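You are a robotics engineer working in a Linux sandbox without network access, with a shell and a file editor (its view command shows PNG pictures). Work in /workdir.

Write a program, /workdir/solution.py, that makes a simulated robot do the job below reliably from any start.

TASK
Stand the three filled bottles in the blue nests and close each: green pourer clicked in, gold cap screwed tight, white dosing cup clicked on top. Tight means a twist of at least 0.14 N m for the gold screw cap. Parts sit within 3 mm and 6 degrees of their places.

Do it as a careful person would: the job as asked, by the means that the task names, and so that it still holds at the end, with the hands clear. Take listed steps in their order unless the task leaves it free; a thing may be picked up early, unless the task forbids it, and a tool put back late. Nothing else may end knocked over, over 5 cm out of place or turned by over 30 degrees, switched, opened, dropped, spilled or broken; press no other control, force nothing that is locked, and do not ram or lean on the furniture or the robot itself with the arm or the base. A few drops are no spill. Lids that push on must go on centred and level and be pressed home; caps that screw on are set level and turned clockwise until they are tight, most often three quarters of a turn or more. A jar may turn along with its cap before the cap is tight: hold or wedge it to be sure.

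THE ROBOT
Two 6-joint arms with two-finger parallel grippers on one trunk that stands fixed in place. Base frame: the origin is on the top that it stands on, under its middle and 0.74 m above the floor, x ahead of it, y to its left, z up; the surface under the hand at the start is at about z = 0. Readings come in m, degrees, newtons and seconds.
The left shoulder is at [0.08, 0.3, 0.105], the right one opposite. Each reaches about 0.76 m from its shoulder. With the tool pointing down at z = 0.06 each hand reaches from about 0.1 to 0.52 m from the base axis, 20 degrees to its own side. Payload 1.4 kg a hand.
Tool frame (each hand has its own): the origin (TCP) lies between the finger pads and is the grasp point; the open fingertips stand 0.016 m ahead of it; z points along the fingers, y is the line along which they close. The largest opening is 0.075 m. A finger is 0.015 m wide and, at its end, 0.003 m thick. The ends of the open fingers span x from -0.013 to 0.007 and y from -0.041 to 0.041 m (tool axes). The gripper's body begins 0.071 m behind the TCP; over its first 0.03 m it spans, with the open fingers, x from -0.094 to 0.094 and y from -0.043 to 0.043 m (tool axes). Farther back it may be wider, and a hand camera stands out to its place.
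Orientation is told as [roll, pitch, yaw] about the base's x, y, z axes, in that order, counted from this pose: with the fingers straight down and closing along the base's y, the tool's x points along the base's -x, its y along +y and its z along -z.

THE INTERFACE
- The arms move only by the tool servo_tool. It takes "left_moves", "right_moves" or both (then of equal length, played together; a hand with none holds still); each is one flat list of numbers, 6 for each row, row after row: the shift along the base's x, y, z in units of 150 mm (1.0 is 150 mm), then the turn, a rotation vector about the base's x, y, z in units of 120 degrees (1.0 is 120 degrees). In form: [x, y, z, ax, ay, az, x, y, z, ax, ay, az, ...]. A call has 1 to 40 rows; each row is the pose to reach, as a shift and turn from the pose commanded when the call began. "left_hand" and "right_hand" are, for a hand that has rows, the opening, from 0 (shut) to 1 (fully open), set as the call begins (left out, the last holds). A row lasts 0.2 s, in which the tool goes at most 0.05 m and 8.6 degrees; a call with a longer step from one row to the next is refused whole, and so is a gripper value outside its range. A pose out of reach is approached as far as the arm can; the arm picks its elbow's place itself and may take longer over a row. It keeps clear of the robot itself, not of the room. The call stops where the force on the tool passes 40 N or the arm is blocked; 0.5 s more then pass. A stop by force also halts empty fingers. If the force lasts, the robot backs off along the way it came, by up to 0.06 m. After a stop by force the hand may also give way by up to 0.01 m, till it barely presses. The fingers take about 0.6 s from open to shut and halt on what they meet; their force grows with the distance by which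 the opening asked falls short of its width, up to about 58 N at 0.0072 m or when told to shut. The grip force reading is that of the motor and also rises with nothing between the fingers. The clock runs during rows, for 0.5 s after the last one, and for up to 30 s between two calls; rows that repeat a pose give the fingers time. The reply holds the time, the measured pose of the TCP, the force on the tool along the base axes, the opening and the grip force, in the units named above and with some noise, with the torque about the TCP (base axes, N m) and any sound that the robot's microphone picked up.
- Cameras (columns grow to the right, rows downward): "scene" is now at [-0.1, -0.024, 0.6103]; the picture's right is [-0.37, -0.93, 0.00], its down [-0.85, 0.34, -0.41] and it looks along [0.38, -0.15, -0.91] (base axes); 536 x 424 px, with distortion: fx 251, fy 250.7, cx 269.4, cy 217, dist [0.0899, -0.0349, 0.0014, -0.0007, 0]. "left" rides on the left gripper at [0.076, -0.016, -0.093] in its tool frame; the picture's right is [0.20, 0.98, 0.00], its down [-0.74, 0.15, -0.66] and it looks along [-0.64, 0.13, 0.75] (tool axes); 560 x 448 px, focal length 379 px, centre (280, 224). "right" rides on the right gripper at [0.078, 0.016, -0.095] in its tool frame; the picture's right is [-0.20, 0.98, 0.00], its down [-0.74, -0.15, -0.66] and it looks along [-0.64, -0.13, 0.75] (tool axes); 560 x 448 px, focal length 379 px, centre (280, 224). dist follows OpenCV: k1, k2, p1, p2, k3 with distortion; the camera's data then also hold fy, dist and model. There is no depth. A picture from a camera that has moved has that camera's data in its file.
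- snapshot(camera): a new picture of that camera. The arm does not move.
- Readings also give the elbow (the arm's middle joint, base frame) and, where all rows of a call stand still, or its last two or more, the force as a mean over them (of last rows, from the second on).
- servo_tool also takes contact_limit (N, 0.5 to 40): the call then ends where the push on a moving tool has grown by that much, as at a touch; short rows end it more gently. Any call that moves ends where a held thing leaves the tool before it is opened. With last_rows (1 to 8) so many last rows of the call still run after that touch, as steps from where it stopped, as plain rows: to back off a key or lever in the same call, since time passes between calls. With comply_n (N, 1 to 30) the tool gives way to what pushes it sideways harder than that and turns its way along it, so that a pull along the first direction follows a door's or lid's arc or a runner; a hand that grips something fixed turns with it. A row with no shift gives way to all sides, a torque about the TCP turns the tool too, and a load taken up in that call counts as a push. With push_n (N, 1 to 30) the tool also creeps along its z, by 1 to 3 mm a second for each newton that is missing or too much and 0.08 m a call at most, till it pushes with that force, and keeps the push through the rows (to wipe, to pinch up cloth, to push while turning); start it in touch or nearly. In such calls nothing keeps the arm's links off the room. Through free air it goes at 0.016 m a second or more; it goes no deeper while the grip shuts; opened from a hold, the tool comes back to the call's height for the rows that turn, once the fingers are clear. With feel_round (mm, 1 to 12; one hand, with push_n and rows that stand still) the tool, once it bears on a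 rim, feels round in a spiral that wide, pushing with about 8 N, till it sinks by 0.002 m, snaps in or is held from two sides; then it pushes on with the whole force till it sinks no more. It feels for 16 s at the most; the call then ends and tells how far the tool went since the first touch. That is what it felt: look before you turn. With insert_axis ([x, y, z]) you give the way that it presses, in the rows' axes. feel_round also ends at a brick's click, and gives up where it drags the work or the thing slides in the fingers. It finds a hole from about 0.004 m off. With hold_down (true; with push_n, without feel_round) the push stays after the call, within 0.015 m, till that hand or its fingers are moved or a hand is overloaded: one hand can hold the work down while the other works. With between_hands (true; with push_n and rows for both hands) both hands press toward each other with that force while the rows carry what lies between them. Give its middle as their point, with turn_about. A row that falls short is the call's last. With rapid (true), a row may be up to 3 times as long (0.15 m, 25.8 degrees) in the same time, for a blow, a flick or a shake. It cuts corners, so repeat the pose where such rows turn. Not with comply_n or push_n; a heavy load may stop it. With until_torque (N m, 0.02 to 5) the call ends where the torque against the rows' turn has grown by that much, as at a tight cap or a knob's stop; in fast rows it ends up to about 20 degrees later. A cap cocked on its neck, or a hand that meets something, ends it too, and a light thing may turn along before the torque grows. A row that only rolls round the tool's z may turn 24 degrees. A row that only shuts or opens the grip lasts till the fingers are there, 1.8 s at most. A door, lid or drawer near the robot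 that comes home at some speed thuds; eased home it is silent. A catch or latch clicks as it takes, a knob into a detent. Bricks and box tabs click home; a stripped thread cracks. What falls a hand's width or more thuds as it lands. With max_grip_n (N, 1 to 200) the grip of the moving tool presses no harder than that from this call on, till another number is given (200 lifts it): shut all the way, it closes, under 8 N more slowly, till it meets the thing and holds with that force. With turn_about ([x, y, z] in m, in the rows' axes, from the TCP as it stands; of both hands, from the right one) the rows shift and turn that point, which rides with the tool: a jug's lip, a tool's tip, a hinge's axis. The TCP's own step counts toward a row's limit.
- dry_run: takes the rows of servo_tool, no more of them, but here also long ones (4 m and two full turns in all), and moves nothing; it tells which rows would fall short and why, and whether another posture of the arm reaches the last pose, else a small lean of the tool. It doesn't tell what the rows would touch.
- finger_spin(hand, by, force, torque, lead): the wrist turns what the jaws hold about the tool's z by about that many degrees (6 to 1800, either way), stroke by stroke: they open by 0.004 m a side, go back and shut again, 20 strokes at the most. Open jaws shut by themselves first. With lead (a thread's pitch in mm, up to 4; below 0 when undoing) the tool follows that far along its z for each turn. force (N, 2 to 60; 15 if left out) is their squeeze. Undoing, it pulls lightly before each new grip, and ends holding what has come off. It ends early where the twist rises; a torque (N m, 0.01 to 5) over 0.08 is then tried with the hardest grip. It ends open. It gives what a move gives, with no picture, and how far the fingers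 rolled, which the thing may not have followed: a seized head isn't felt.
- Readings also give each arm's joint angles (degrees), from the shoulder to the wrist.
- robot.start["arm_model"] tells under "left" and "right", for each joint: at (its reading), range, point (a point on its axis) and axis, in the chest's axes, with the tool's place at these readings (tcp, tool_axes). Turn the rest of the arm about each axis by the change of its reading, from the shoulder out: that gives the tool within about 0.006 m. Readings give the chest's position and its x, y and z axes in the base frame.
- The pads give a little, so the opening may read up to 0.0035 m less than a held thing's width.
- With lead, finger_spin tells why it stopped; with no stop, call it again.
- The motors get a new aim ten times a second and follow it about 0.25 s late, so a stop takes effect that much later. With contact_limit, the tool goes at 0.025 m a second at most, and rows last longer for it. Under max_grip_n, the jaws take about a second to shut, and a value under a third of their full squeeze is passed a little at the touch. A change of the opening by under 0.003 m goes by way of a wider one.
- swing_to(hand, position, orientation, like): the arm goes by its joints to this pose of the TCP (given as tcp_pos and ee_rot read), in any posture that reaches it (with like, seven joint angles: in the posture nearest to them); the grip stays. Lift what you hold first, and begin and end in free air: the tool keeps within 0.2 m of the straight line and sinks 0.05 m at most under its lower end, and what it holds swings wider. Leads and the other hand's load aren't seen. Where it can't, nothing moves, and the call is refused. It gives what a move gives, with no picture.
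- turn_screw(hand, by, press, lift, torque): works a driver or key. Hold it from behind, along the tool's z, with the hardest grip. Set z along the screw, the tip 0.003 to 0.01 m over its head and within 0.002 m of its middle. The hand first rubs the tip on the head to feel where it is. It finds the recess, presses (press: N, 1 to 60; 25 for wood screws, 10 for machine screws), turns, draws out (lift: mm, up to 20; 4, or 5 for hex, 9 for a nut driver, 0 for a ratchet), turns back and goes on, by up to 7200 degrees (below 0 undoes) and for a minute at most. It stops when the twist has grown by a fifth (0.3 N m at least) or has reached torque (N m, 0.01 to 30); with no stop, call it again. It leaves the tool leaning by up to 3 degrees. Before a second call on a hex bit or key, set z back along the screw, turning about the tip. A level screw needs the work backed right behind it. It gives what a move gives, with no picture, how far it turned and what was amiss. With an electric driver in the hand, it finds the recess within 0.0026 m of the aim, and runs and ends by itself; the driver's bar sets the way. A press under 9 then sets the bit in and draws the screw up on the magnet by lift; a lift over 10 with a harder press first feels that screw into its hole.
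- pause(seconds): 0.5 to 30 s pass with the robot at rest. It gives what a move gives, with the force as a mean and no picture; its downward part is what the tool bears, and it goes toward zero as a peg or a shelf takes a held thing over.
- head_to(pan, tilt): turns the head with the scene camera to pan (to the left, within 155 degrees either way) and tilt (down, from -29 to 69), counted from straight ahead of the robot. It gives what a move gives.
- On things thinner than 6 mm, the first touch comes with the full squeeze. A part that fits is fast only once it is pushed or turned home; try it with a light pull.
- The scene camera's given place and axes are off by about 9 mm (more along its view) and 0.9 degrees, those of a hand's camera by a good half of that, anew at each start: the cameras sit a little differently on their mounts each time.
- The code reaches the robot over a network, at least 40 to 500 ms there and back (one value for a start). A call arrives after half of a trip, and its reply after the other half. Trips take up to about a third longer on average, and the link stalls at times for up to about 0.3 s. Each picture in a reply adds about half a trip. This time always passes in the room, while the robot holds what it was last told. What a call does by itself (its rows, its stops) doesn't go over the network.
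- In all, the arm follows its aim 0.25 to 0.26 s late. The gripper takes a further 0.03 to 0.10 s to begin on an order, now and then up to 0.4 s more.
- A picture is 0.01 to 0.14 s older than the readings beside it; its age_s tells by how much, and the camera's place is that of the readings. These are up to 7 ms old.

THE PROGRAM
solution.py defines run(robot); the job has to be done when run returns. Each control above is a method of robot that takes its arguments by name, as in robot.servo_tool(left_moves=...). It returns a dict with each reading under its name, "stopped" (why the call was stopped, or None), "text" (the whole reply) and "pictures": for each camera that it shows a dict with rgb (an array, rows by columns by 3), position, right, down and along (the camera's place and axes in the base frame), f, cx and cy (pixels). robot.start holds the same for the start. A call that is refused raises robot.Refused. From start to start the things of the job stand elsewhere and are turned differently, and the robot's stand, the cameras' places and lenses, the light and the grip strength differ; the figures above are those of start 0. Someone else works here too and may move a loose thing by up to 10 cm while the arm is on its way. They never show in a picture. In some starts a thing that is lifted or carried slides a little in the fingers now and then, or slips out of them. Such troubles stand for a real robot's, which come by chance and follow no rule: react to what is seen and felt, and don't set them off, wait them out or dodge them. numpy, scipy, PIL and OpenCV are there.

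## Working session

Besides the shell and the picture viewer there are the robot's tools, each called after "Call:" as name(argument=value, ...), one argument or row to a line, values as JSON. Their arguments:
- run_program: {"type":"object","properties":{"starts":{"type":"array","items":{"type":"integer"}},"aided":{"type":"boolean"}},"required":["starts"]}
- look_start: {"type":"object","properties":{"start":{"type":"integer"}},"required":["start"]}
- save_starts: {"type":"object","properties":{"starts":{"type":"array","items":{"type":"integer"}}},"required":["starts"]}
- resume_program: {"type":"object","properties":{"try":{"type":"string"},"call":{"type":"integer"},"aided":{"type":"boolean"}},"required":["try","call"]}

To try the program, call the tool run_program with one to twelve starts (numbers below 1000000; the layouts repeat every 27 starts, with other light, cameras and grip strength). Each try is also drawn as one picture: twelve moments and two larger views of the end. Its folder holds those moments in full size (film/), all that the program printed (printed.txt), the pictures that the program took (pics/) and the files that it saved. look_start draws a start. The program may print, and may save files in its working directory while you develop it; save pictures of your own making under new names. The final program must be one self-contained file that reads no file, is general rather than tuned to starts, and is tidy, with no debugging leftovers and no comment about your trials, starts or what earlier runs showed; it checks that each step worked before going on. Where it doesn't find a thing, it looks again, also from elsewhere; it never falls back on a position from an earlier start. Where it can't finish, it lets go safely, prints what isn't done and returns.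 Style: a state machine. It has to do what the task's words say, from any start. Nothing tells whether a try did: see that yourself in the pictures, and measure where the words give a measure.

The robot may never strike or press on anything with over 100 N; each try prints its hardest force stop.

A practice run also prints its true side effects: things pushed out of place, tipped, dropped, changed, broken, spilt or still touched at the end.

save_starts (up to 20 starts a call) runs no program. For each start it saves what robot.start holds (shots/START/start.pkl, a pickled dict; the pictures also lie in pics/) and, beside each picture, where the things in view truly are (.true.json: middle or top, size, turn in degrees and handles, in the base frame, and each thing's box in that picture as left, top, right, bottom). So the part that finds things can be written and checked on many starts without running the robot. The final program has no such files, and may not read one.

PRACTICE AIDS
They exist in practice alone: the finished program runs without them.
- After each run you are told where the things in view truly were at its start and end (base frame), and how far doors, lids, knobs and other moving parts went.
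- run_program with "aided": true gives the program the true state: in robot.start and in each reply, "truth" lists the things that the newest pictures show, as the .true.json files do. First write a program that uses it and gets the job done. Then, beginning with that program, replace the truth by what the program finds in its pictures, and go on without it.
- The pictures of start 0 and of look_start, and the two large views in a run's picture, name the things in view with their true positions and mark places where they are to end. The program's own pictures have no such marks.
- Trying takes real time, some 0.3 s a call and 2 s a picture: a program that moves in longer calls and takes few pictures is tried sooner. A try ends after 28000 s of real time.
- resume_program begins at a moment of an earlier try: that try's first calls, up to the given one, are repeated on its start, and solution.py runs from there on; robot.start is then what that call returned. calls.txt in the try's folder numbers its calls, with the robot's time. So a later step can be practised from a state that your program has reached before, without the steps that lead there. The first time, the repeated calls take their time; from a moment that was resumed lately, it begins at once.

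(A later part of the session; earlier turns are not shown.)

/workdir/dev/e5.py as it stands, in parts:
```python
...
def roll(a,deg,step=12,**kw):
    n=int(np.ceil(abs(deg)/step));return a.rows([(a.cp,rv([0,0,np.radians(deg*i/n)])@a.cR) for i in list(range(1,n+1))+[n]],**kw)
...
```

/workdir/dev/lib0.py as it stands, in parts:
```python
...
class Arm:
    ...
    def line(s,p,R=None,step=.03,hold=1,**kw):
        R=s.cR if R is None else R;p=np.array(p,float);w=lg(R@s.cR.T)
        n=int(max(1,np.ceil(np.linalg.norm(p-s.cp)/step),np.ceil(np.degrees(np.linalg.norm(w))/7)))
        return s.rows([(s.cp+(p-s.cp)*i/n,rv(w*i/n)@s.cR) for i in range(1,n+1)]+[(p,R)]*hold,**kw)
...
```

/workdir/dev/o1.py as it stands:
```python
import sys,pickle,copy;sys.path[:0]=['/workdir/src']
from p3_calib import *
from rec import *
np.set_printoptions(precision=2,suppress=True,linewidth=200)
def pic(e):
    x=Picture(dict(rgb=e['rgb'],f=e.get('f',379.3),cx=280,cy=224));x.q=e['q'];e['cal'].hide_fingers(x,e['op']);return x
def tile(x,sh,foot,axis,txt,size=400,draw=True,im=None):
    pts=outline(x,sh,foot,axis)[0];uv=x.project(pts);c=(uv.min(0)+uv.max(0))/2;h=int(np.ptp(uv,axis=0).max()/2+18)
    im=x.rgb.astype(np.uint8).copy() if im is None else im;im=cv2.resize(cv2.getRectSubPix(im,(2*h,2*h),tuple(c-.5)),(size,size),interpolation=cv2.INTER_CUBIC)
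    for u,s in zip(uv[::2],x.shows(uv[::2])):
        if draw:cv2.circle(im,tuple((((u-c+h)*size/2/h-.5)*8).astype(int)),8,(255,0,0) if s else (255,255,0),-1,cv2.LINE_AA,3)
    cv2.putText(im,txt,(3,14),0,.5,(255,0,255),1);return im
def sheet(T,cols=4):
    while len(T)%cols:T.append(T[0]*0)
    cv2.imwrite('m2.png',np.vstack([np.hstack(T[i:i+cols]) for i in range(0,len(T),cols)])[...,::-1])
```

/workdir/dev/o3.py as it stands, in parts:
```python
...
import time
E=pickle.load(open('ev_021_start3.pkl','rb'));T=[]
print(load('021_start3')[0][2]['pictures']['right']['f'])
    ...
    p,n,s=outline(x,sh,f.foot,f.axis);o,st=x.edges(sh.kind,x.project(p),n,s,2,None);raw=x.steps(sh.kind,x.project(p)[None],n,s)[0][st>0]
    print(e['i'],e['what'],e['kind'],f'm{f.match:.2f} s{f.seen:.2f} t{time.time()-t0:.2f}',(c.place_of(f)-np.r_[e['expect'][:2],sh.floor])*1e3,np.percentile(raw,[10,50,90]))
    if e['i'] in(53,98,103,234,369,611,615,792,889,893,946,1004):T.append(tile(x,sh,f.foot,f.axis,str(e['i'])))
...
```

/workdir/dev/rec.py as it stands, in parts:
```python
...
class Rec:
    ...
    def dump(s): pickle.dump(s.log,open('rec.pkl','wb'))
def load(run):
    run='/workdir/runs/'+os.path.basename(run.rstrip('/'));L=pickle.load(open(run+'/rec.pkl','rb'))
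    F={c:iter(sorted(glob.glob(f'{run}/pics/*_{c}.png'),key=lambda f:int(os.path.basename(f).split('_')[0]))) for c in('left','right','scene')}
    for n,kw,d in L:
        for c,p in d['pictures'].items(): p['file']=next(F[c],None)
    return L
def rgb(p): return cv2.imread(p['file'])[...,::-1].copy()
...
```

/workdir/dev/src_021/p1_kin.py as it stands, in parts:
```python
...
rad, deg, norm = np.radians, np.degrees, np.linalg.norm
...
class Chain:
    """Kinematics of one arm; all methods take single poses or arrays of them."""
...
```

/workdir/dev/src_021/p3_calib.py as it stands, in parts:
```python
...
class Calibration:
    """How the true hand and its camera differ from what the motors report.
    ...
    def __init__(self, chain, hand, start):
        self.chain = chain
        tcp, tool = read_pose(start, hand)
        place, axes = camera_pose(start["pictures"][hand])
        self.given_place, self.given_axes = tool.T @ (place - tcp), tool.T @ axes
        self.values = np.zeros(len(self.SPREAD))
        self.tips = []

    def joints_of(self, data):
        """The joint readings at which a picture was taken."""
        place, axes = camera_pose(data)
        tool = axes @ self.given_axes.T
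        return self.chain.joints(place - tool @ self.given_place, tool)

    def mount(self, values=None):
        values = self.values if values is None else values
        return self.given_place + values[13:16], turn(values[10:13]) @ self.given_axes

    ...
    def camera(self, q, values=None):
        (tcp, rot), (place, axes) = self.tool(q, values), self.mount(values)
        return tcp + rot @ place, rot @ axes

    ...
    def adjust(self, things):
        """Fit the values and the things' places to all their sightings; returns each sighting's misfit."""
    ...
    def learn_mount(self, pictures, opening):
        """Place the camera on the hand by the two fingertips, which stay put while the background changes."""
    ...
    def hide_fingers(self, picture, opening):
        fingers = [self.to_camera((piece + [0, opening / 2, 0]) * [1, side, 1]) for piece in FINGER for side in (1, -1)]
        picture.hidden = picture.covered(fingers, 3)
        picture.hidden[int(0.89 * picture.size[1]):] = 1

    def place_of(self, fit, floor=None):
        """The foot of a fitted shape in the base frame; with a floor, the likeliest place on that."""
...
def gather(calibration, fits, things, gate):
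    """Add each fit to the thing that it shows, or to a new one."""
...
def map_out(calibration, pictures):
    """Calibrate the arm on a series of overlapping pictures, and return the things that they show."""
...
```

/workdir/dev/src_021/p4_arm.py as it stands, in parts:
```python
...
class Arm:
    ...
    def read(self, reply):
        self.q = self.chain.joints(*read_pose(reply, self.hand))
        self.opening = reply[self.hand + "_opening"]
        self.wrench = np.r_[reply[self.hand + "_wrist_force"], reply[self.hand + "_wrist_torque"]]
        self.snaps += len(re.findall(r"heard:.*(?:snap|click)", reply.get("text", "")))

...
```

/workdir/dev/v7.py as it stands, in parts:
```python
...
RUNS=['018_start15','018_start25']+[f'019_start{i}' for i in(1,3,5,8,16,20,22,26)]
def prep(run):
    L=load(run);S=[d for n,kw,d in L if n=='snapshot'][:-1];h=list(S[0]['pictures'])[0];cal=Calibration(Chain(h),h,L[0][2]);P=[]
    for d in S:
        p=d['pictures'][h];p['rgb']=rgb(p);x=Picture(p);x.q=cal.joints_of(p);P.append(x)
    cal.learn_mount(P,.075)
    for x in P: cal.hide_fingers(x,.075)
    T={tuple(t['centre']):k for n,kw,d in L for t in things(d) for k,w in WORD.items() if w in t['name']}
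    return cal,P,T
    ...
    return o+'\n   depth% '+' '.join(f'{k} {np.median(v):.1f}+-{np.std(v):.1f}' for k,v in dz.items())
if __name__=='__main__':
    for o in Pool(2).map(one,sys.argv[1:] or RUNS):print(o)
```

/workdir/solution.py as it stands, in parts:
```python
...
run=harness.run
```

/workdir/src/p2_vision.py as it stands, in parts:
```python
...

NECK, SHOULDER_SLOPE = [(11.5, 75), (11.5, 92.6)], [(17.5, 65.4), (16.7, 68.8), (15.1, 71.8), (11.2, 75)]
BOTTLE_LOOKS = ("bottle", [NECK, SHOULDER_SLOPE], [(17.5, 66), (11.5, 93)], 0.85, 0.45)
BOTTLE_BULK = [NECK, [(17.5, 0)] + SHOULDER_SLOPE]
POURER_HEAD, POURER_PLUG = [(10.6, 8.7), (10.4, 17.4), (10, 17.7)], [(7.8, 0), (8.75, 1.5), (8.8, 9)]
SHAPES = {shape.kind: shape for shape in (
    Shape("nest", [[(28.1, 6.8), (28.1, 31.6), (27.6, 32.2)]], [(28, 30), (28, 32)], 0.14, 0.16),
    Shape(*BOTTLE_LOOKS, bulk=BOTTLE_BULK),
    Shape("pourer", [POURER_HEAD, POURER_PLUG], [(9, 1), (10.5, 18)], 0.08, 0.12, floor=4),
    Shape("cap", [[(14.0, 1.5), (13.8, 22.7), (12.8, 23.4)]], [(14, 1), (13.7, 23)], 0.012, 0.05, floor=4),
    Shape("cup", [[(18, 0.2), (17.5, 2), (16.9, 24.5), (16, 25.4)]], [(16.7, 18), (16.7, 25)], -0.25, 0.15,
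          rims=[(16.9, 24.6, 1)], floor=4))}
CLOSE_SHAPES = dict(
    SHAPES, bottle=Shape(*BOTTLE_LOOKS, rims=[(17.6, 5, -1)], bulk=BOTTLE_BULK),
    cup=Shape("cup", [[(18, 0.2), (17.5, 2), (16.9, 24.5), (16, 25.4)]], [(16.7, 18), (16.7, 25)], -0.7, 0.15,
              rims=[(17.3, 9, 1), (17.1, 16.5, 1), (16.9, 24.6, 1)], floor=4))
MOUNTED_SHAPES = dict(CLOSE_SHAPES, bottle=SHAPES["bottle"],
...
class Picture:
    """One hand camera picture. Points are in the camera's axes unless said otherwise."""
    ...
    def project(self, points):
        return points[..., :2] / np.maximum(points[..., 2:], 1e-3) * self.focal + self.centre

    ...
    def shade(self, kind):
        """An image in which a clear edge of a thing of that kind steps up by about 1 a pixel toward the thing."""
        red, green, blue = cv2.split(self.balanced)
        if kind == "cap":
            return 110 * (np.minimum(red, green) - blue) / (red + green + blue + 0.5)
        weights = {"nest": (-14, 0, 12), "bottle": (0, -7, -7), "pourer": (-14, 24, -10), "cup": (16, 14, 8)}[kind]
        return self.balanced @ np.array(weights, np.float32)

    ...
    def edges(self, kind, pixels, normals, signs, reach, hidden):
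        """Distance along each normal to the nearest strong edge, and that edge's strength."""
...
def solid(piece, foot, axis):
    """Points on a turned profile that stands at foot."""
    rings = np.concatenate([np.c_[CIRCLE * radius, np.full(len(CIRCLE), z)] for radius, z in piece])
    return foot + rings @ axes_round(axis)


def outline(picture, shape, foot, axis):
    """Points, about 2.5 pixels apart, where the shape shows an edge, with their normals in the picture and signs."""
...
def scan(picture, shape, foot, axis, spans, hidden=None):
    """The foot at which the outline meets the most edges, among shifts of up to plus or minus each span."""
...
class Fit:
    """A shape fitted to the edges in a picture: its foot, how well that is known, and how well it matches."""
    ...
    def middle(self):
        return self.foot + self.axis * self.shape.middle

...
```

View /workdir/dev/m2.png

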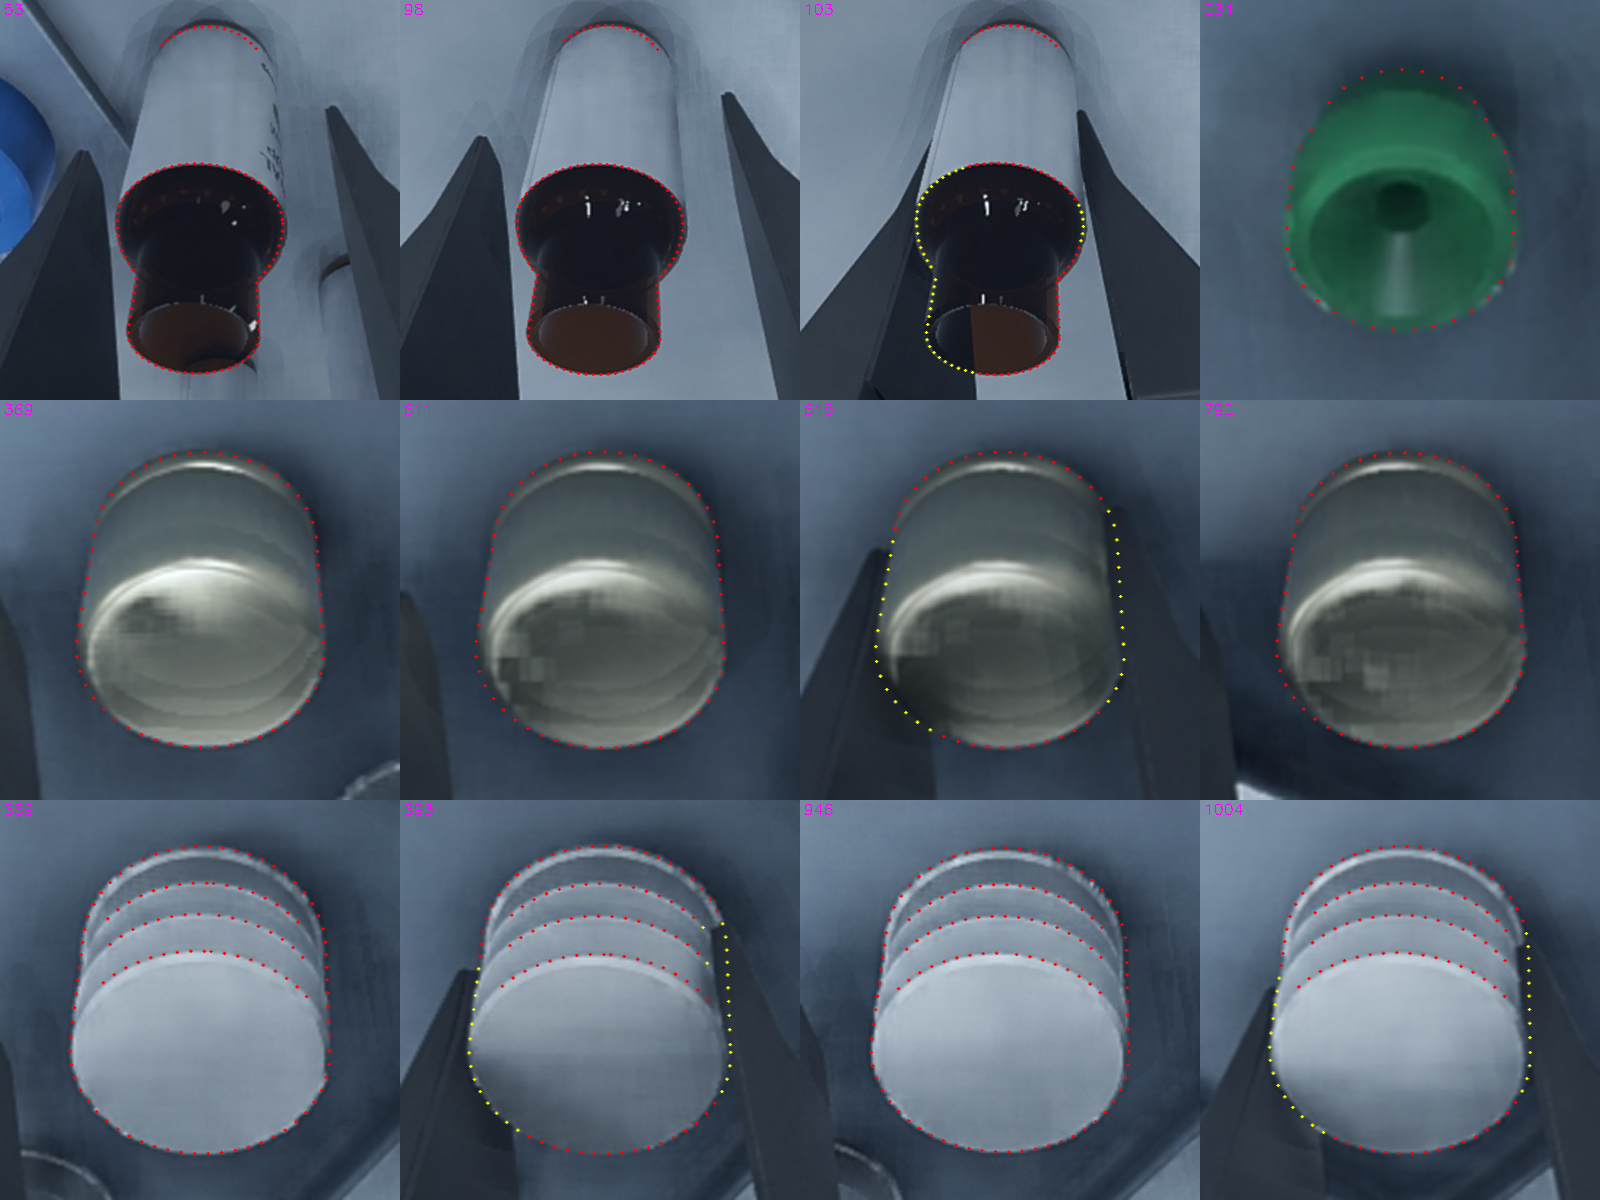

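```bash
cd /workdir/dev && cat > t2.py <<'EOF'
"""collect sightings (edge pixels + BA pose) for profile tuning"""
from v7 import *
def edges_of(x,sh,f,foot):
    p,n,s=outline(x,sh,f.foot,f.axis);uv=x.project(p);o,st=x.edges(sh.kind,uv,n,s,2,None);k=(st>.4)&(abs(o)<1.8)
    return dict(kind=sh.kind,uv=(uv+o[:,None]*n)[k],n=n[k],foot=foot,fit=f.foot,axis=f.axis,f=x.focal)
def one(run):
    if run[:3]=='021':
        L=load(run);S=[d for n,kw,d in L if n=='snapshot'][:19];h='right';cal=Calibration(Chain(h),h,L[0][2]);P=[]
        for d in S:
            p=d['pictures'][h];p['rgb']=rgb(p);x=Picture(p);x.q=cal.joints_of(p);P.append(x)
        cal.learn_mount(P,.075)
        for x in P: cal.hide_fingers(x,.075)
    else: cal,P,T=prep(run)
    th=map_out(cal,P);out=[]
    if run[:3]=='021':
        import o1
        for e in pickle.load(open('ev_021_start3.pkl','rb')):
            if e['what']=='grasp' and e['i'] not in(270,285):
                x=o1.pic(e);sh=CLOSE_SHAPES[e['kind']];pl,ax=cal.camera(x.q);f0=(np.r_[e['expect'][:2],sh.floor]-pl)@ax
                f=Fit(x,sh,scan(x,sh,f0,ax[2],ax*np.array([[.005],[.005],[.004]])),ax[2],reaches=(2.5,2,2));gather(cal,[f],th,.008)
        cal.adjust(th)
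    dz={k:[] for k in SHAPES}
    for t in th:
        if len(t.fits)<3:continue
        for f in t.fits:
            pl,ax=cal.camera(f.picture.q);foot=(np.r_[t.foot[:2],t.shape.floor]-pl)@ax
            if f.match>.6 and f.seen>.8 and norm(foot)<.32:
                sh=CLOSE_SHAPES[t.kind];g=Fit(f.picture,sh,f.foot,ax[2],reaches=(2.5,2));out.append(edges_of(f.picture,sh,g,foot)|dict(run=run,thing=id(t),R=ax))
                dz[t.kind].append((norm(f.middle)/norm(foot+ax[2]*f.shape.middle)-1)*100)
    print(run,len(th),' '.join(f'{k} n{len(v)} {np.median(v):.1f}+-{np.std(v):.1f}' for k,v in dz.items() if v),flush=True)
    return out
if __name__=='__main__':
    pickle.dump(sum(Pool(2).map(one,RUNS+['021_start3']),[]),open('t2.pkl','wb'))
EOF
cat > t3.py <<'EOF'
"""fit profiles"""
import sys,pickle;sys.path[:0]=['/workdir/src']
from p3_calib import *
np.set_printoptions(precision=2,suppress=True,linewidth=170)
D=pickle.load(open('t2.pkl','rb'))
def dist(piece,d,uv):
    c=solid(piece,d['foot'],d['axis']);p=c[:,:2]/c[:,2:]*d['f']+[280,224];p=p[cv2.convexHull(p.astype(np.float32),returnPoints=False)[:,0]]
    s=np.roll(p,-1,0)-p;n=s[:,::-1]*[1,-1]/(norm(s,axis=1)[:,None]+1e-9);n*=np.sign(np.sum(n*(p-p.mean(0))));return (uv@n.T-np.sum(p*n,1)).max(1)
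for kind in sys.argv[1:] or SHAPES:
    sh=CLOSE_SHAPES[kind];loops=sh.pieces+[r for r,_ in sh.rims];cuts=np.cumsum([len(l) for l in loops])[:-1];v0=np.concatenate(loops)
    S=[d for d in D if d['kind']==kind and len(d['uv'])>20];S=[d for d in S if d['run'][:3]=='021']+[d for d in S if d['run'][:3]!='021'][::3]
    for d in S:d['own']=np.argmin(np.abs([dist(l,dict(d,foot=d['fit']),d['uv']) for l in loops]),0)
    def res(x,wt=None):
        L=np.split(v0+x[:-1].reshape(-1,2)*1e-3,cuts);out=[]
        for j,d in enumerate(S):
            r=np.zeros(len(d['uv']))
            for i,l in enumerate(L):
                k=d['own']==i
                if k.any():r[k]=dist(l,d,d['uv'][k])
            r-=x[-1];w=np.ones(len(r)) if wt is None else wt[j];n=d['n']*w[:,None];lam=.3/(.0003*380/norm(d['foot']))*3
            sft=np.linalg.solve(n.T@n+lam**2*np.eye(2),n.T@(r*w));out.append(np.r_[(r-d['n']@sft)*w,lam*sft])
        return out
    x=np.zeros(v0.size+1);wt=None
    for it in range(3):
        r=res(x);wt=[1/np.sqrt(1+(a[:-2]/.5)**2)*(2 if norm(d['foot'])<.18 else 1) for a,d in zip(r,S)]
        x=least_squares(lambda x:np.r_[np.concatenate(res(x,wt)),x*3],x,diff_step=None,max_nfev=4,jac=lambda x:(lambda f0:np.stack([(np.r_[np.concatenate(res(x+.02*e,wt)),(x+.02*e)*3]-f0)/.02 for e in np.eye(len(x))],1))(np.r_[np.concatenate(res(x,wt)),x*3])).x
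    r=res(x);print(kind,len(S),'bias px %.2f'%x[-1],'mad',np.median(np.abs(np.concatenate(res(0*x)))).round(3),'->',np.median(np.abs(np.concatenate(r))).round(3))
    print('  ',[[tuple(np.round(p,2).tolist()) for p in l] for l in np.split(v0*1e3+x[:-1].reshape(-1,2),cuts)])
EOF
export OMP_NUM_THREADS=1; time python t2.py; (python t3.py nest bottle > /tmp/a.txt & python t3.py pourer cap cup > /tmp/b.txt; wait; cat /tmp/a.txt /tmp/b.txt)
```

```text
019_start1 15 nest n8 1.0+-0.2 bottle n6 2.9+-1.1
018_start15 15 nest n7 0.3+-0.2 bottle n1 0.8+-0.0 pourer n6 0.9+-0.7 cap n6 -2.6+-0.4 cup n1 0.4+-0.0
018_start25 15 nest n6 0.4+-0.1 bottle n10 1.7+-1.1 pourer n2 2.6+-0.1 cap n3 -2.4+-0.1 cup n2 -0.4+-0.1
019_start3 15 nest n6 0.7+-0.1 bottle n3 0.5+-0.6 pourer n10 0.5+-1.1 cap n10 -2.0+-0.5 cup n2 0.3+-0.2
019_start5 15 nest n8 0.5+-0.2 pourer n5 0.5+-1.0 cap n7 -3.3+-0.2 cup n5 -0.8+-0.4
019_start16 15 nest n6 1.2+-0.2 bottle n3 2.1+-0.3 pourer n2 2.0+-0.9 cap n5 -2.2+-0.2 cup n9 1.0+-0.1
019_start8 15 nest n6 0.9+-0.3 pourer n2 2.4+-0.2 cap n2 -2.6+-0.2 cup n1 -0.6+-0.0
019_start20 16 nest n6 0.4+-0.2 pourer n5 0.5+-0.5 cap n10 -2.6+-0.3 cup n11 0.3+-0.3
019_start22 15 nest n2 0.9+-0.0 bottle n1 1.7+-0.0 pourer n6 1.4+-1.2 cap n9 -3.0+-0.3 cup n10 0.1+-0.4
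021_start3 19 nest n5 0.4+-0.1 bottle n4 0.2+-0.6 pourer n10 0.6+-1.0 cap n13 -1.8+-0.5 cup n3 0.3+-0.2
019_start26 15 nest n11 0.8+-0.2 bottle n1 0.2+-0.0 pourer n13 0.9+-0.8 cap n11 -2.4+-0.5 cup n8 0.7+-0.3
nest 27 bias px -0.06 mad 0.3 -> 0.142
   [[(27.84, 6.88), (27.92, 31.93), (27.7, 32.23)]]
bottle 13 bias px -0.73 mad 0.46 -> 0.334
   [[(12.03, 75.01), (11.76, 93.01)], [(17.94, 66.14), (17.06, 69.01), (15.47, 72.02), (11.2, 75.0)], [(17.99, 4.98)]]
pourer 27 bias px -0.28 mad 0.266 -> 0.167
   [[(10.68, 8.67), (10.73, 16.97), (10.0, 17.7)], [(7.74, 0.03), (8.65, 1.49), (8.8, 9.0)]]
cap 34 bias px 0.16 mad 0.66 -> 0.236
   [[(14.17, 1.03), (14.04, 22.79), (12.8, 23.4)]]
cup 20 bias px 0.27 mad 0.282 -> 0.206
   [[(17.83, 0.13), (17.5, 2.0), (16.65, 24.01), (15.72, 25.21)], [(17.26, 8.3)], [(17.15, 16.19)], [(16.67, 24.23)]]
real	0m37.163s
user	1m4.771s
sys	0m3.727s
```

```bash
cd /workdir/dev && python - <<'EOF'
s=open('../src/p2_vision.py').read()
s=s.replace('''        weights = {"nest": (-14, 0, 12), "bottle": (0, -7, -7), "pourer": (-14, 24, -10), "cup": (16, 14, 8)}[kind]
''','''        if kind == "bottle":
            return -10 * (green ** 2.2 + blue ** 2.2)
        weights = {"nest": (-14, 0, 12), "pourer": (-21, 36, -15), "cup": (12, 10, 6)}[kind]
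''')
s=s.replace('110 * (np','80 * (np')
s=s.replace('[(14.0, 1.5), (13.8, 22.7), (12.8, 23.4)]','[(14.25, 1.0), (14.1, 22.8), (12.8, 23.5)]')
s=s.replace('[(28.1, 6.8), (28.1, 31.6), (27.6, 32.2)]','[(27.9, 6.9), (27.9, 31.9), (27.6, 32.2)]')
s=s.replace('[(10.6, 8.7), (10.4, 17.4), (10, 17.7)], [(7.8, 0), (8.75, 1.5), (8.8, 9)]','[(10.55, 8.7), (10.6, 17), (9.9, 17.7)], [(7.65, 0), (8.55, 1.5), (8.8, 9)]')
s=s.replace('[(18, 0.2), (17.5, 2), (16.9, 24.5), (16, 25.4)]','[(17.9, 0.1), (16.8, 24.1), (15.85, 25.3)]').replace('(16.9, 24.6, 1)','(16.8, 24.3, 1)').replace('(17.3, 9, 1), (17.1, 16.5, 1)','(17.35, 8.3, 1), (17.2, 16.2, 1)')
open('../src/p2_vision.py','w').write(s)
EOF
export OMP_NUM_THREADS=1; sed -i 's/\[::3\]/[::2]/' t3.py; python t2.py; (python t3.py nest bottle > /tmp/a.txt & python t3.py pourer cap cup > /tmp/b.txt; wait; cat /tmp/a.txt /tmp/b.txt)
```

```text
019_start1 15 nest n8 0.7+-0.2 bottle n6 2.1+-1.0
018_start15 15 nest n7 -0.2+-0.2 bottle n1 0.4+-0.0 pourer n6 0.5+-0.6 cap n6 -0.6+-0.5 cup n1 -0.4+-0.0
018_start25 15 nest n6 -0.1+-0.1 bottle n10 1.2+-1.0 pourer n2 1.9+-0.0 cap n3 -0.5+-0.1 cup n2 -1.3+-0.1
019_start3 15 nest n6 0.0+-0.1 bottle n3 -0.2+-0.6 pourer n10 -0.1+-1.0 cap n10 -0.1+-0.5 cup n2 -0.6+-0.2
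019_start5 15 nest n8 0.2+-0.2 pourer n5 0.1+-0.9 cap n8 -1.2+-0.3 cup n5 -1.4+-0.4
019_start16 15 nest n6 0.7+-0.2 bottle n3 2.0+-0.3 pourer n2 1.4+-0.7 cap n5 -0.2+-0.3 cup n9 0.2+-0.1
019_start8 15 nest n6 0.4+-0.3 pourer n2 1.9+-0.2 cap n2 -0.6+-0.2 cup n1 -1.3+-0.0
019_start20 16 nest n6 -0.2+-0.2 pourer n5 -0.0+-0.4 cap n10 -0.6+-0.3 cup n11 -0.6+-0.3
019_start22 15 nest n4 0.6+-0.2 bottle n1 0.6+-0.0 pourer n6 0.9+-1.0 cap n9 -1.0+-0.4 cup n10 -0.7+-0.4
021_start3 19 nest n6 -0.1+-0.1 bottle n4 -0.3+-0.7 pourer n10 0.1+-0.7 cap n13 0.2+-0.6 cup n2 -0.1+-0.4
019_start26 15 nest n11 0.3+-0.2 bottle n1 -0.8+-0.0 pourer n13 0.6+-0.6 cap n11 -0.3+-0.5 cup n8 -0.2+-0.3
nest 40 bias px -0.13 mad 0.165 -> 0.158
   [[(27.86, 7.07), (27.92, 32.18), (27.6, 32.2)]]
bottle 17 bias px -0.69 mad 0.462 -> 0.343
   [[(12.02, 75.01), (11.83, 93.04)], [(18.02, 66.17), (17.14, 69.03), (15.48, 72.05), (11.2, 75.0)], [(17.98, 5.0)]]
pourer 36 bias px -0.31 mad 0.193 -> 0.159
   [[(10.69, 8.5), (10.8, 16.86), (9.9, 17.7)], [(7.71, -0.04), (8.62, 1.35), (8.8, 9.0)]]
cap 45 bias px 0.01 mad 0.249 -> 0.221
   [[(14.3, 0.61), (14.18, 22.54), (12.8, 23.5)]]
cup 27 bias px 0.27 mad 0.209 -> 0.183
   [[(17.87, -0.13), (16.62, 23.9), (15.58, 25.21)], [(17.27, 8.0)], [(17.21, 16.04)], [(16.68, 24.08)]]
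```

```bash
cd /workdir/dev && cat > o4.py <<'EOF'
from o1 import *
from v7 import prep
T=[]
def add(x,f,txt):
    sh=f.shape;p,n,s=outline(x,sh,f.foot,f.axis);uv=x.project(p);o,st=x.edges(sh.kind,uv,n,s,2,None)
    c=(uv.min(0)+uv.max(0))/2;h=int(np.ptp(uv,axis=0).max()/2+10);size=520
    im=cv2.resize(cv2.getRectSubPix((255*(x.rgb/255)**.6).astype(np.uint8),(2*h,2*h),tuple(c-.5)),(size,size),interpolation=cv2.INTER_CUBIC)
    g=lambda u:tuple((((u-c+h)*size/2/h-.5)*8).astype(int))
    for u,a,b,k in zip(uv,o,n,st):
        if k>.3:cv2.line(im,g(u),g(u+4*a*b),(255,0,0),1,cv2.LINE_AA,3)
    cv2.putText(im,txt,(3,14),0,.5,(255,0,255),1);T.append(im)
E=pickle.load(open('ev_021_start3.pkl','rb'))
for e in E:
    if e['what']=='grasp' and e['i'] in(53,161):
        x=pic(e);c=e['cal'];sh=SHAPES['bottle'];pl,ax=c.camera(x.q);f0=(np.r_[e['expect'][:2],sh.floor]-pl)@ax
        f=Fit(x,sh,f0,ax[2]);add(x,f,f'{f.match:.2f}')
for run in('019_start1','018_start25'):
    cal,P,_=prep(run);th=map_out(cal,P)
    F=sorted([f for t in th if t.kind=='bottle' for f in t.fits if f.seen>.9],key=lambda f:f.middle[1]/f.middle[2])
    for f in (F[0],F[-1]):add(f.picture,f,f'{run} {f.match:.2f} {norm(f.middle):.2f}')
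sheet(T,3)
EOF
python o4.py
```

```text
(no output)
```

View /workdir/dev/m2.png

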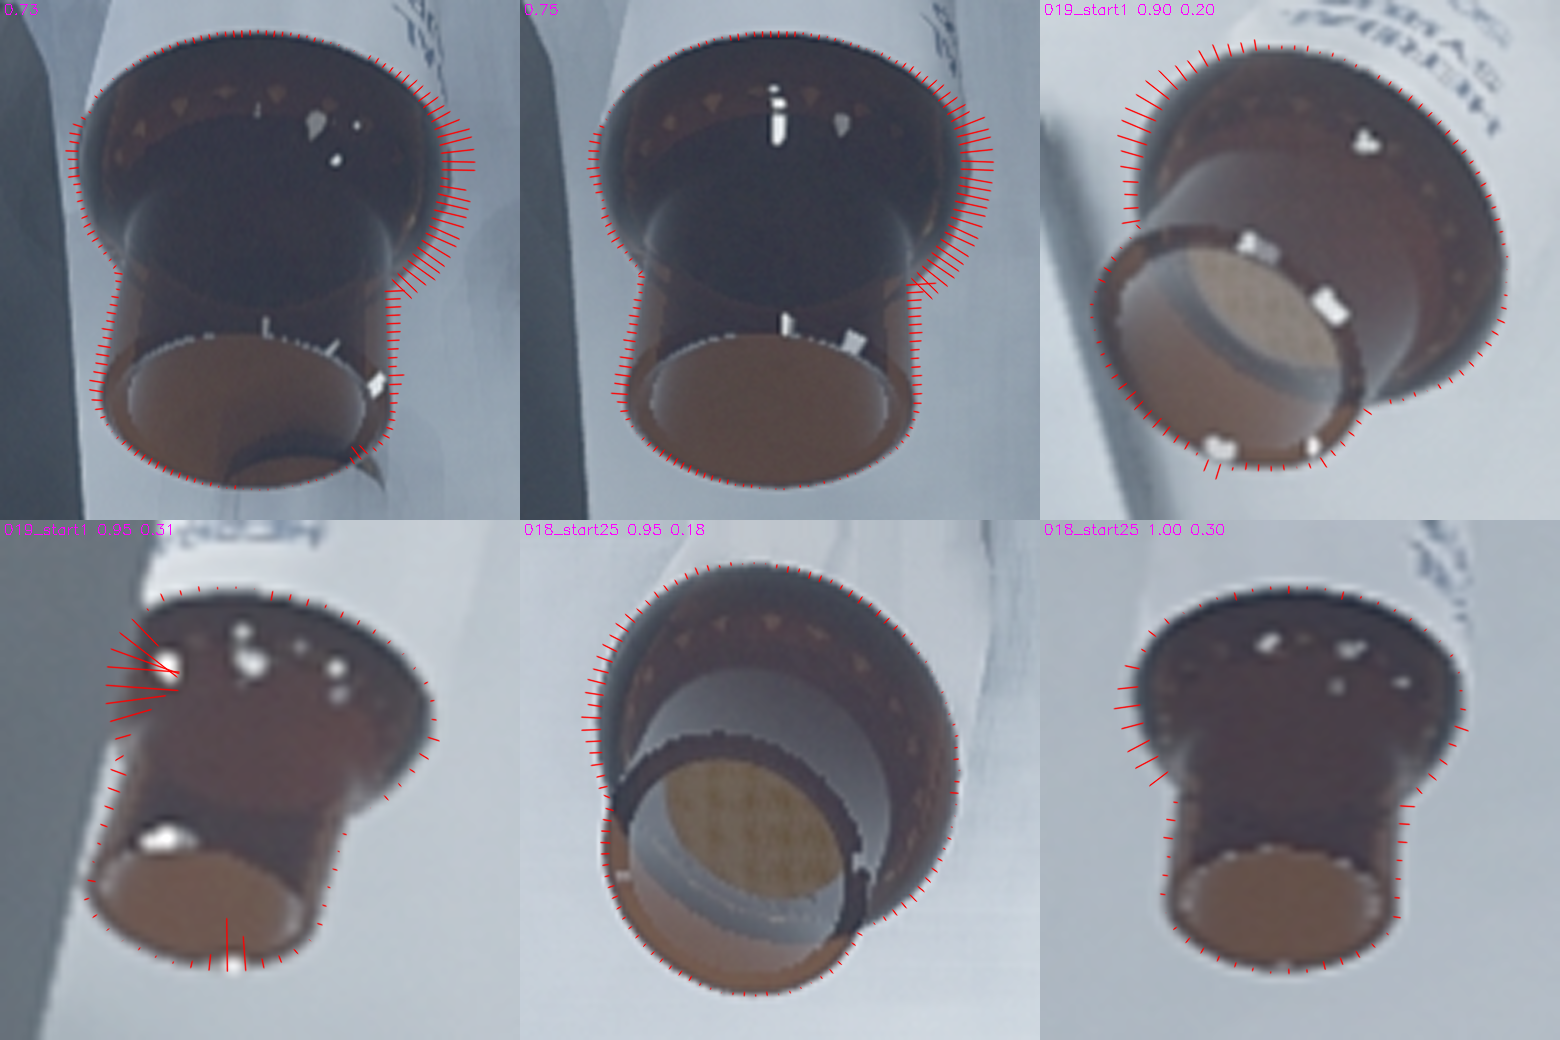

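```bash
cd /workdir/dev && python - <<'EOF'
s=open('../src/p2_vision.py').read()
s=s.replace('[(11.5, 75), (11.5, 92.6)], [(17.5, 65.4), (16.7, 68.8), (15.1, 71.8), (11.2, 75)]','[(11.7, 75), (11.6, 92.8)], [(17.75, 66.2), (17, 69), (15.4, 72), (11.2, 75)]').replace('(17.6, 5, -1)','(17.7, 5, -1)')
open('../src/p2_vision.py','w').write(s)
s=open('t3.py').read().replace('r-=x[-1];','').replace("[::2]","[::1 if kind=='bottle' else 2]");open('t3.py','w').write(s)
s=open('t2.py').read().replace('len(t.fits)<3','len(t.fits)<2').replace('<.32','<.36');open('t2.py','w').write(s)
EOF
export OMP_NUM_THREADS=1; python t2.py; (python t3.py nest bottle > /tmp/a.txt & python t3.py pourer cap cup > /tmp/b.txt; wait; cat /tmp/a.txt /tmp/b.txt)
```

```text
019_start1 15 nest n8 0.7+-0.2 bottle n7 2.6+-0.8 pourer n1 1.2+-0.0 cap n2 -0.8+-0.0 cup n1 -0.2+-0.0
018_start15 15 nest n7 -0.3+-0.2 bottle n3 1.5+-0.4 pourer n10 0.9+-0.6 cap n12 -0.8+-0.4 cup n6 -0.5+-0.3
018_start25 15 nest n6 -0.1+-0.1 bottle n13 1.5+-1.0 pourer n6 1.6+-0.5 cap n7 -0.3+-0.2 cup n3 -1.4+-0.1
019_start3 15 nest n7 -0.1+-0.1 bottle n4 0.3+-0.4 pourer n13 -0.1+-1.0 cap n14 0.1+-0.5 cup n10 -0.6+-0.6
019_start16 15 nest n7 0.8+-0.2 bottle n4 2.4+-0.3 pourer n6 1.9+-0.7 cap n12 -0.5+-0.2 cup n12 0.1+-0.2
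019_start5 15 nest n10 0.2+-0.2 bottle n4 1.3+-0.7 pourer n7 1.1+-1.0 cap n12 -1.4+-0.4 cup n11 -1.5+-0.4
019_start8 15 nest n6 0.4+-0.2 bottle n5 1.5+-1.1 pourer n5 1.7+-0.4 cap n5 -0.5+-0.2 cup n2 -1.2+-0.2
019_start20 17 nest n8 -0.1+-0.2 pourer n8 0.3+-0.6 cap n13 -0.6+-0.3 cup n15 -0.6+-0.3
019_start22 15 nest n5 0.5+-0.1 bottle n3 1.6+-0.2 pourer n10 1.5+-1.1 cap n14 -1.0+-0.4 cup n16 -1.1+-0.6
021_start3 18 nest n7 -0.2+-0.1 bottle n5 0.1+-0.5 pourer n14 0.3+-0.8 cap n17 0.1+-0.6 cup n12 -0.7+-0.3
019_start26 15 nest n12 0.3+-0.2 bottle n5 1.4+-0.8 pourer n16 0.7+-0.7 cap n16 -0.3+-0.5 cup n16 -0.6+-0.3
nest 45 bias px 0.00 mad 0.167 -> 0.156
   [[(27.77, 7.13), (27.86, 32.16), (27.6, 32.2)]]
bottle 53 bias px 0.00 mad 0.395 -> 0.329
   [[(11.66, 75.0), (11.56, 92.9)], [(17.74, 66.61), (16.95, 69.07), (15.47, 72.07), (11.2, 75.0)], [(17.76, 6.33)]]
pourer 55 bias px 0.00 mad 0.198 -> 0.176
   [[(10.51, 8.52), (10.64, 16.8), (9.86, 17.67)], [(7.5, 0.1), (8.44, 1.46), (8.81, 9.0)]]
cap 71 bias px 0.00 mad 0.256 -> 0.223
   [[(14.27, 0.57), (14.19, 22.65), (12.8, 23.5)]]
cup 58 bias px 0.00 mad 0.239 -> 0.178
   [[(18.02, -0.42), (16.81, 23.98), (15.74, 25.29)], [(17.45, 7.9)], [(17.39, 16.04)], [(16.85, 24.18)]]
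```

```bash
cd /workdir/dev && python - <<'EOF'
s=open('../src/p2_vision.py').read()
s=s.replace('[(11.7, 75), (11.6, 92.8)], [(17.75, 66.2), (17, 69), (15.4, 72), (11.2, 75)]','[(11.65, 75), (11.55, 92.9)], [(17.75, 66.6), (16.95, 69.1), (15.45, 72.1), (11.2, 75)]').replace('(17.7, 5, -1)','(17.75, 6, -1)')
s=s.replace('[(27.9, 6.9), (27.9, 31.9), (27.6, 32.2)]','[(27.8, 7.1), (27.85, 32.15)]')
s=s.replace('[(10.55, 8.7), (10.6, 17), (9.9, 17.7)], [(7.65, 0), (8.55, 1.5), (8.8, 9)]','[(10.5, 8.5), (10.65, 16.8), (9.9, 17.7)], [(7.55, 0), (8.5, 1.5), (8.8, 9)]')
s=s.replace('[(14.25, 1.0), (14.1, 22.8), (12.8, 23.5)]','[(14.25, 0.6), (14.2, 22.65), (12.8, 23.5)]')
s=s.replace('[(17.9, 0.1), (16.8, 24.1), (15.85, 25.3)]','[(18, -0.3), (16.8, 24), (15.75, 25.3)]').replace('(16.8, 24.3, 1)','(16.85, 24.2, 1)').replace('(17.35, 8.3, 1), (17.2, 16.2, 1)','(17.45, 8, 1), (17.35, 16, 1)')
open('../src/p2_vision.py','w').write(s)
EOF
cat > o5.py <<'EOF'
from o1 import *
E=pickle.load(open('ev_021_start3.pkl','rb'));T=[];W=dict(bottle='amber',pourer='pourer',cap='gold',cup='dosing')
for e in E:
    if e['what'] not in('gripped','align'):continue
    x=pic(e);c=e['cal'];sh=CLOSE_SHAPES[e['kind']];pl,ax=c.camera(x.q);mp,ma=c.mount()
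    if e['what']=='gripped':
        f0=(np.r_[e['expect'][:2],sh.floor]-pl)@ax;f=Fit(x,sh,scan(x,sh,f0,ax[2],ax*np.array([[.005],[.005],[.003]])),ax[2],reaches=(2.5,2,2))
        foot=(c.place_of(f,sh.floor)-pl)@ax;axis=ax[2];sc=norm(foot+axis*sh.middle)/norm(f.middle);print(e['kind'],'scale %.3f'%sc)
    else:
        f=Fit(x,sh,scan(x,sh,foot-axis*.003,axis,np.array([axis*.01,ma[0]*.003,ma[1]*.0015])),axis,reaches=(2.5,2,2));foot=f.middle*sc-axis*sh.middle
    w=pl+ax@foot;t=min([t for t in e['truth'] if W[e['kind']] in t['name']],key=lambda t:norm(t['centre']-w))
    if e['kind']!='pourer' and not(410<e['i']<600 or 640<e['i']<700): print(' ',e['i'],f'm{f.match:.2f}',(mp+ma@foot)*1e3,'z err %.1f'%((w[2]-t['foot_top_z'][0])*1e3),'tilt',t['tilt'],'own %.1f'%deg(np.arccos(ax[2]@axis)))
    if e['i'] in(72,115,136,207,385,394,533,705,905,911,973,1051):T.append(tile(x,sh,f.foot,f.axis,str(e['i'])))
sheet(T)
EOF
python o5.py
```

```text
bottle scale 1.008
  57 m0.74 [ 0.32 -1.47 49.47] z err 0.0 tilt 0 own 0.0
  67 m0.77 [ 0.22 -1.42 49.57] z err -1.3 tilt 2 own 0.2
  72 m0.78 [ 0.25 -1.42 49.55] z err -1.5 tilt 1 own 0.6
  77 m0.73 [ 0.28 -1.36 49.48] z err -1.6 tilt 2 own 0.2
bottle scale 1.042
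  103 m0.75 [ 1.1  -2.23 49.83] z err -0.0 tilt 0 own nan
  111 m0.75 [ 1.03 -2.26 49.82] z err -3.9 tilt 1 own 0.3
  115 m0.74 [ 1.01 -2.23 49.84] z err -4.1 tilt 1 own 0.1
  123 m0.78 [ 0.98 -2.2  49.8 ] z err -3.8 tilt 1 own 0.2
  128 m0.79 [ 0.97 -2.19 49.81] z err -3.2 tilt 1 own 0.1
  131 m0.77 [ 0.92 -2.18 49.87] z err -4.1 tilt 1 own 0.1
  136 m0.66 [ 0.12 -2.   55.64] z err -4.7 tilt 1 own 0.2
bottle scale 1.039
  165 m0.73 [ 2.72 -2.37 48.84] z err -0.0 tilt 0 own 0.0
  173 m0.73 [ 2.68 -2.35 48.81] z err -2.4 tilt 1 own 0.3
  178 m0.73 [ 2.71 -2.33 48.8 ] z err -2.2 tilt 1 own 0.2
  183 m0.73 [ 2.71 -2.32 48.8 ] z err -2.9 tilt 1 own 0.3
  186 m0.73 [ 2.71 -2.31 48.81] z err -2.9 tilt 1 own 0.1
  193 m0.77 [ 2.47 -2.19 48.99] z err -3.1 tilt 1 own 0.1
  197 m0.74 [ 2.7  -2.27 48.8 ] z err -2.2 tilt 1 own 0.3
  202 m0.79 [ 2.34 -2.14 49.08] z err -2.5 tilt 1 own 0.2
  207 m0.73 [ 2.68 -2.24 48.82] z err -2.7 tilt 1 own 0.1
pourer scale 1.003
pourer scale 1.024
pourer scale 1.007
cap scale 0.996
  372 m0.91 [ 4.52 -0.41 18.74] z err -0.0 tilt 1 own 0.0
  380 m0.75 [ 5.23 -0.5  18.35] z err 0.2 tilt 1 own 0.3
  385 m0.80 [ 5.11 -0.51 18.58] z err -0.5 tilt 0 own 0.1
  389 m0.78 [ 5.11 -0.51 18.52] z err -0.6 tilt 1 own 0.2
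  394 m0.77 [ 5.09 -0.51 18.53] z err -0.2 tilt 0 own 0.1
  406 m0.76 [ 5.15 -0.46 18.51] z err 0.2 tilt 1 own 0.3
cap scale 1.008
  615 m0.93 [ 0.38 -0.62 20.89] z err -0.0 tilt 0 own nan
  623 m0.88 [ 0.91 -0.52 20.78] z err -1.0 tilt 1 own 0.1
  628 m0.82 [ 1.26 -0.54 20.19] z err -0.4 tilt 1 own 0.3
  633 m0.81 [ 1.41 -0.51 19.93] z err -0.0 tilt 1 own 0.1
  701 m0.87 [ 1.22 -0.44 20.18] z err -0.2 tilt 1 own 0.4
  705 m0.85 [ 1.3  -0.45 20.04] z err -0.3 tilt 1 own 0.1
cap scale 1.013
  798 m0.97 [ 0.5  -0.74 20.97] z err -0.0 tilt 0 own 0.0
  806 m0.92 [ 1.22 -0.82 20.69] z err -0.9 tilt 2 own 0.3
  810 m0.90 [ 1.09 -0.82 20.78] z err -0.9 tilt 1 own 0.1
  812 m0.90 [ 1.1  -0.83 20.79] z err -1.0 tilt 1 own 0.1
  817 m0.92 [ 1.13 -0.82 20.79] z err -1.6 tilt 1 own 0.1
cup scale 0.996
  893 m0.95 [-0.88 -0.62 24.34] z err 0.0 tilt 2 own 0.0
  905 m0.87 [-1.14 -0.67 24.7 ] z err 0.1 tilt 2 own 0.0
  911 m0.84 [-1.15 -0.69 24.72] z err -0.2 tilt 2 own 0.2
  916 m0.85 [-1.11 -0.69 24.68] z err 0.0 tilt 2 own 0.1
  919 m0.83 [-1.1  -0.7  24.67] z err -0.0 tilt 2 own 0.4
  924 m0.86 [-1.1  -0.68 24.67] z err -0.3 tilt 2 own 0.1
cup scale 1.004
  950 m1.01 [-0.52 -0.62 23.15] z err -0.0 tilt 1 own nan
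  958 m0.93 [-0.74 -0.62 23.51] z err -0.5 tilt 1 own 0.4
  963 m0.94 [-0.77 -0.64 23.55] z err -0.9 tilt 1 own 0.0
  968 m0.95 [-0.67 -0.65 23.4 ] z err 0.1 tilt 1 own 0.1
  973 m0.95 [-0.68 -0.64 23.4 ] z err -0.1 tilt 1 own 0.2
cup scale 1.008
  1004 m0.99 [ 1.59 -0.63 24.82] z err -0.0 tilt 0 own nan
  1012 m0.86 [ 4.75 -0.75 24.94] z err 0.8 tilt 2 own 0.1
  1015 m0.85 [ 4.75 -0.75 24.93] z err 0.5 tilt 2 own 0.1
  1020 m0.85 [ 4.73 -0.76 24.97] z err -0.2 tilt 2 own 0.2
  1025 m0.87 [ 4.77 -0.75 24.91] z err 0.6 tilt 2 own 0.1
  1040 m0.87 [ 4.74 -0.74 24.97] z err -0.0 tilt 2 own 0.3
  1043 m0.88 [ 4.74 -0.75 24.96] z err 0.1 tilt 2 own 0.3
  1046 m0.85 [ 4.74 -0.74 24.96] z err -0.1 tilt 1 own 0.2
  1051 m0.83 [ 4.72 -0.75 24.99] z err 0.6 tilt 1 own 0.3/workdir/dev/o5.py:12: RuntimeWarning: invalid value encountered in arccos
  if e['kind']!='pourer' and not(410<e['i']<600 or 640<e['i']<700): print(' ',e['i'],f'm{f.match:.2f}',(mp+ma@foot)*1e3,'z err %.1f'%((w[2]-t['foot_top_z'][0])*1e3),'tilt',t['tilt'],'own %.1f'%deg(np.arccos(ax[2]@axis)))
```

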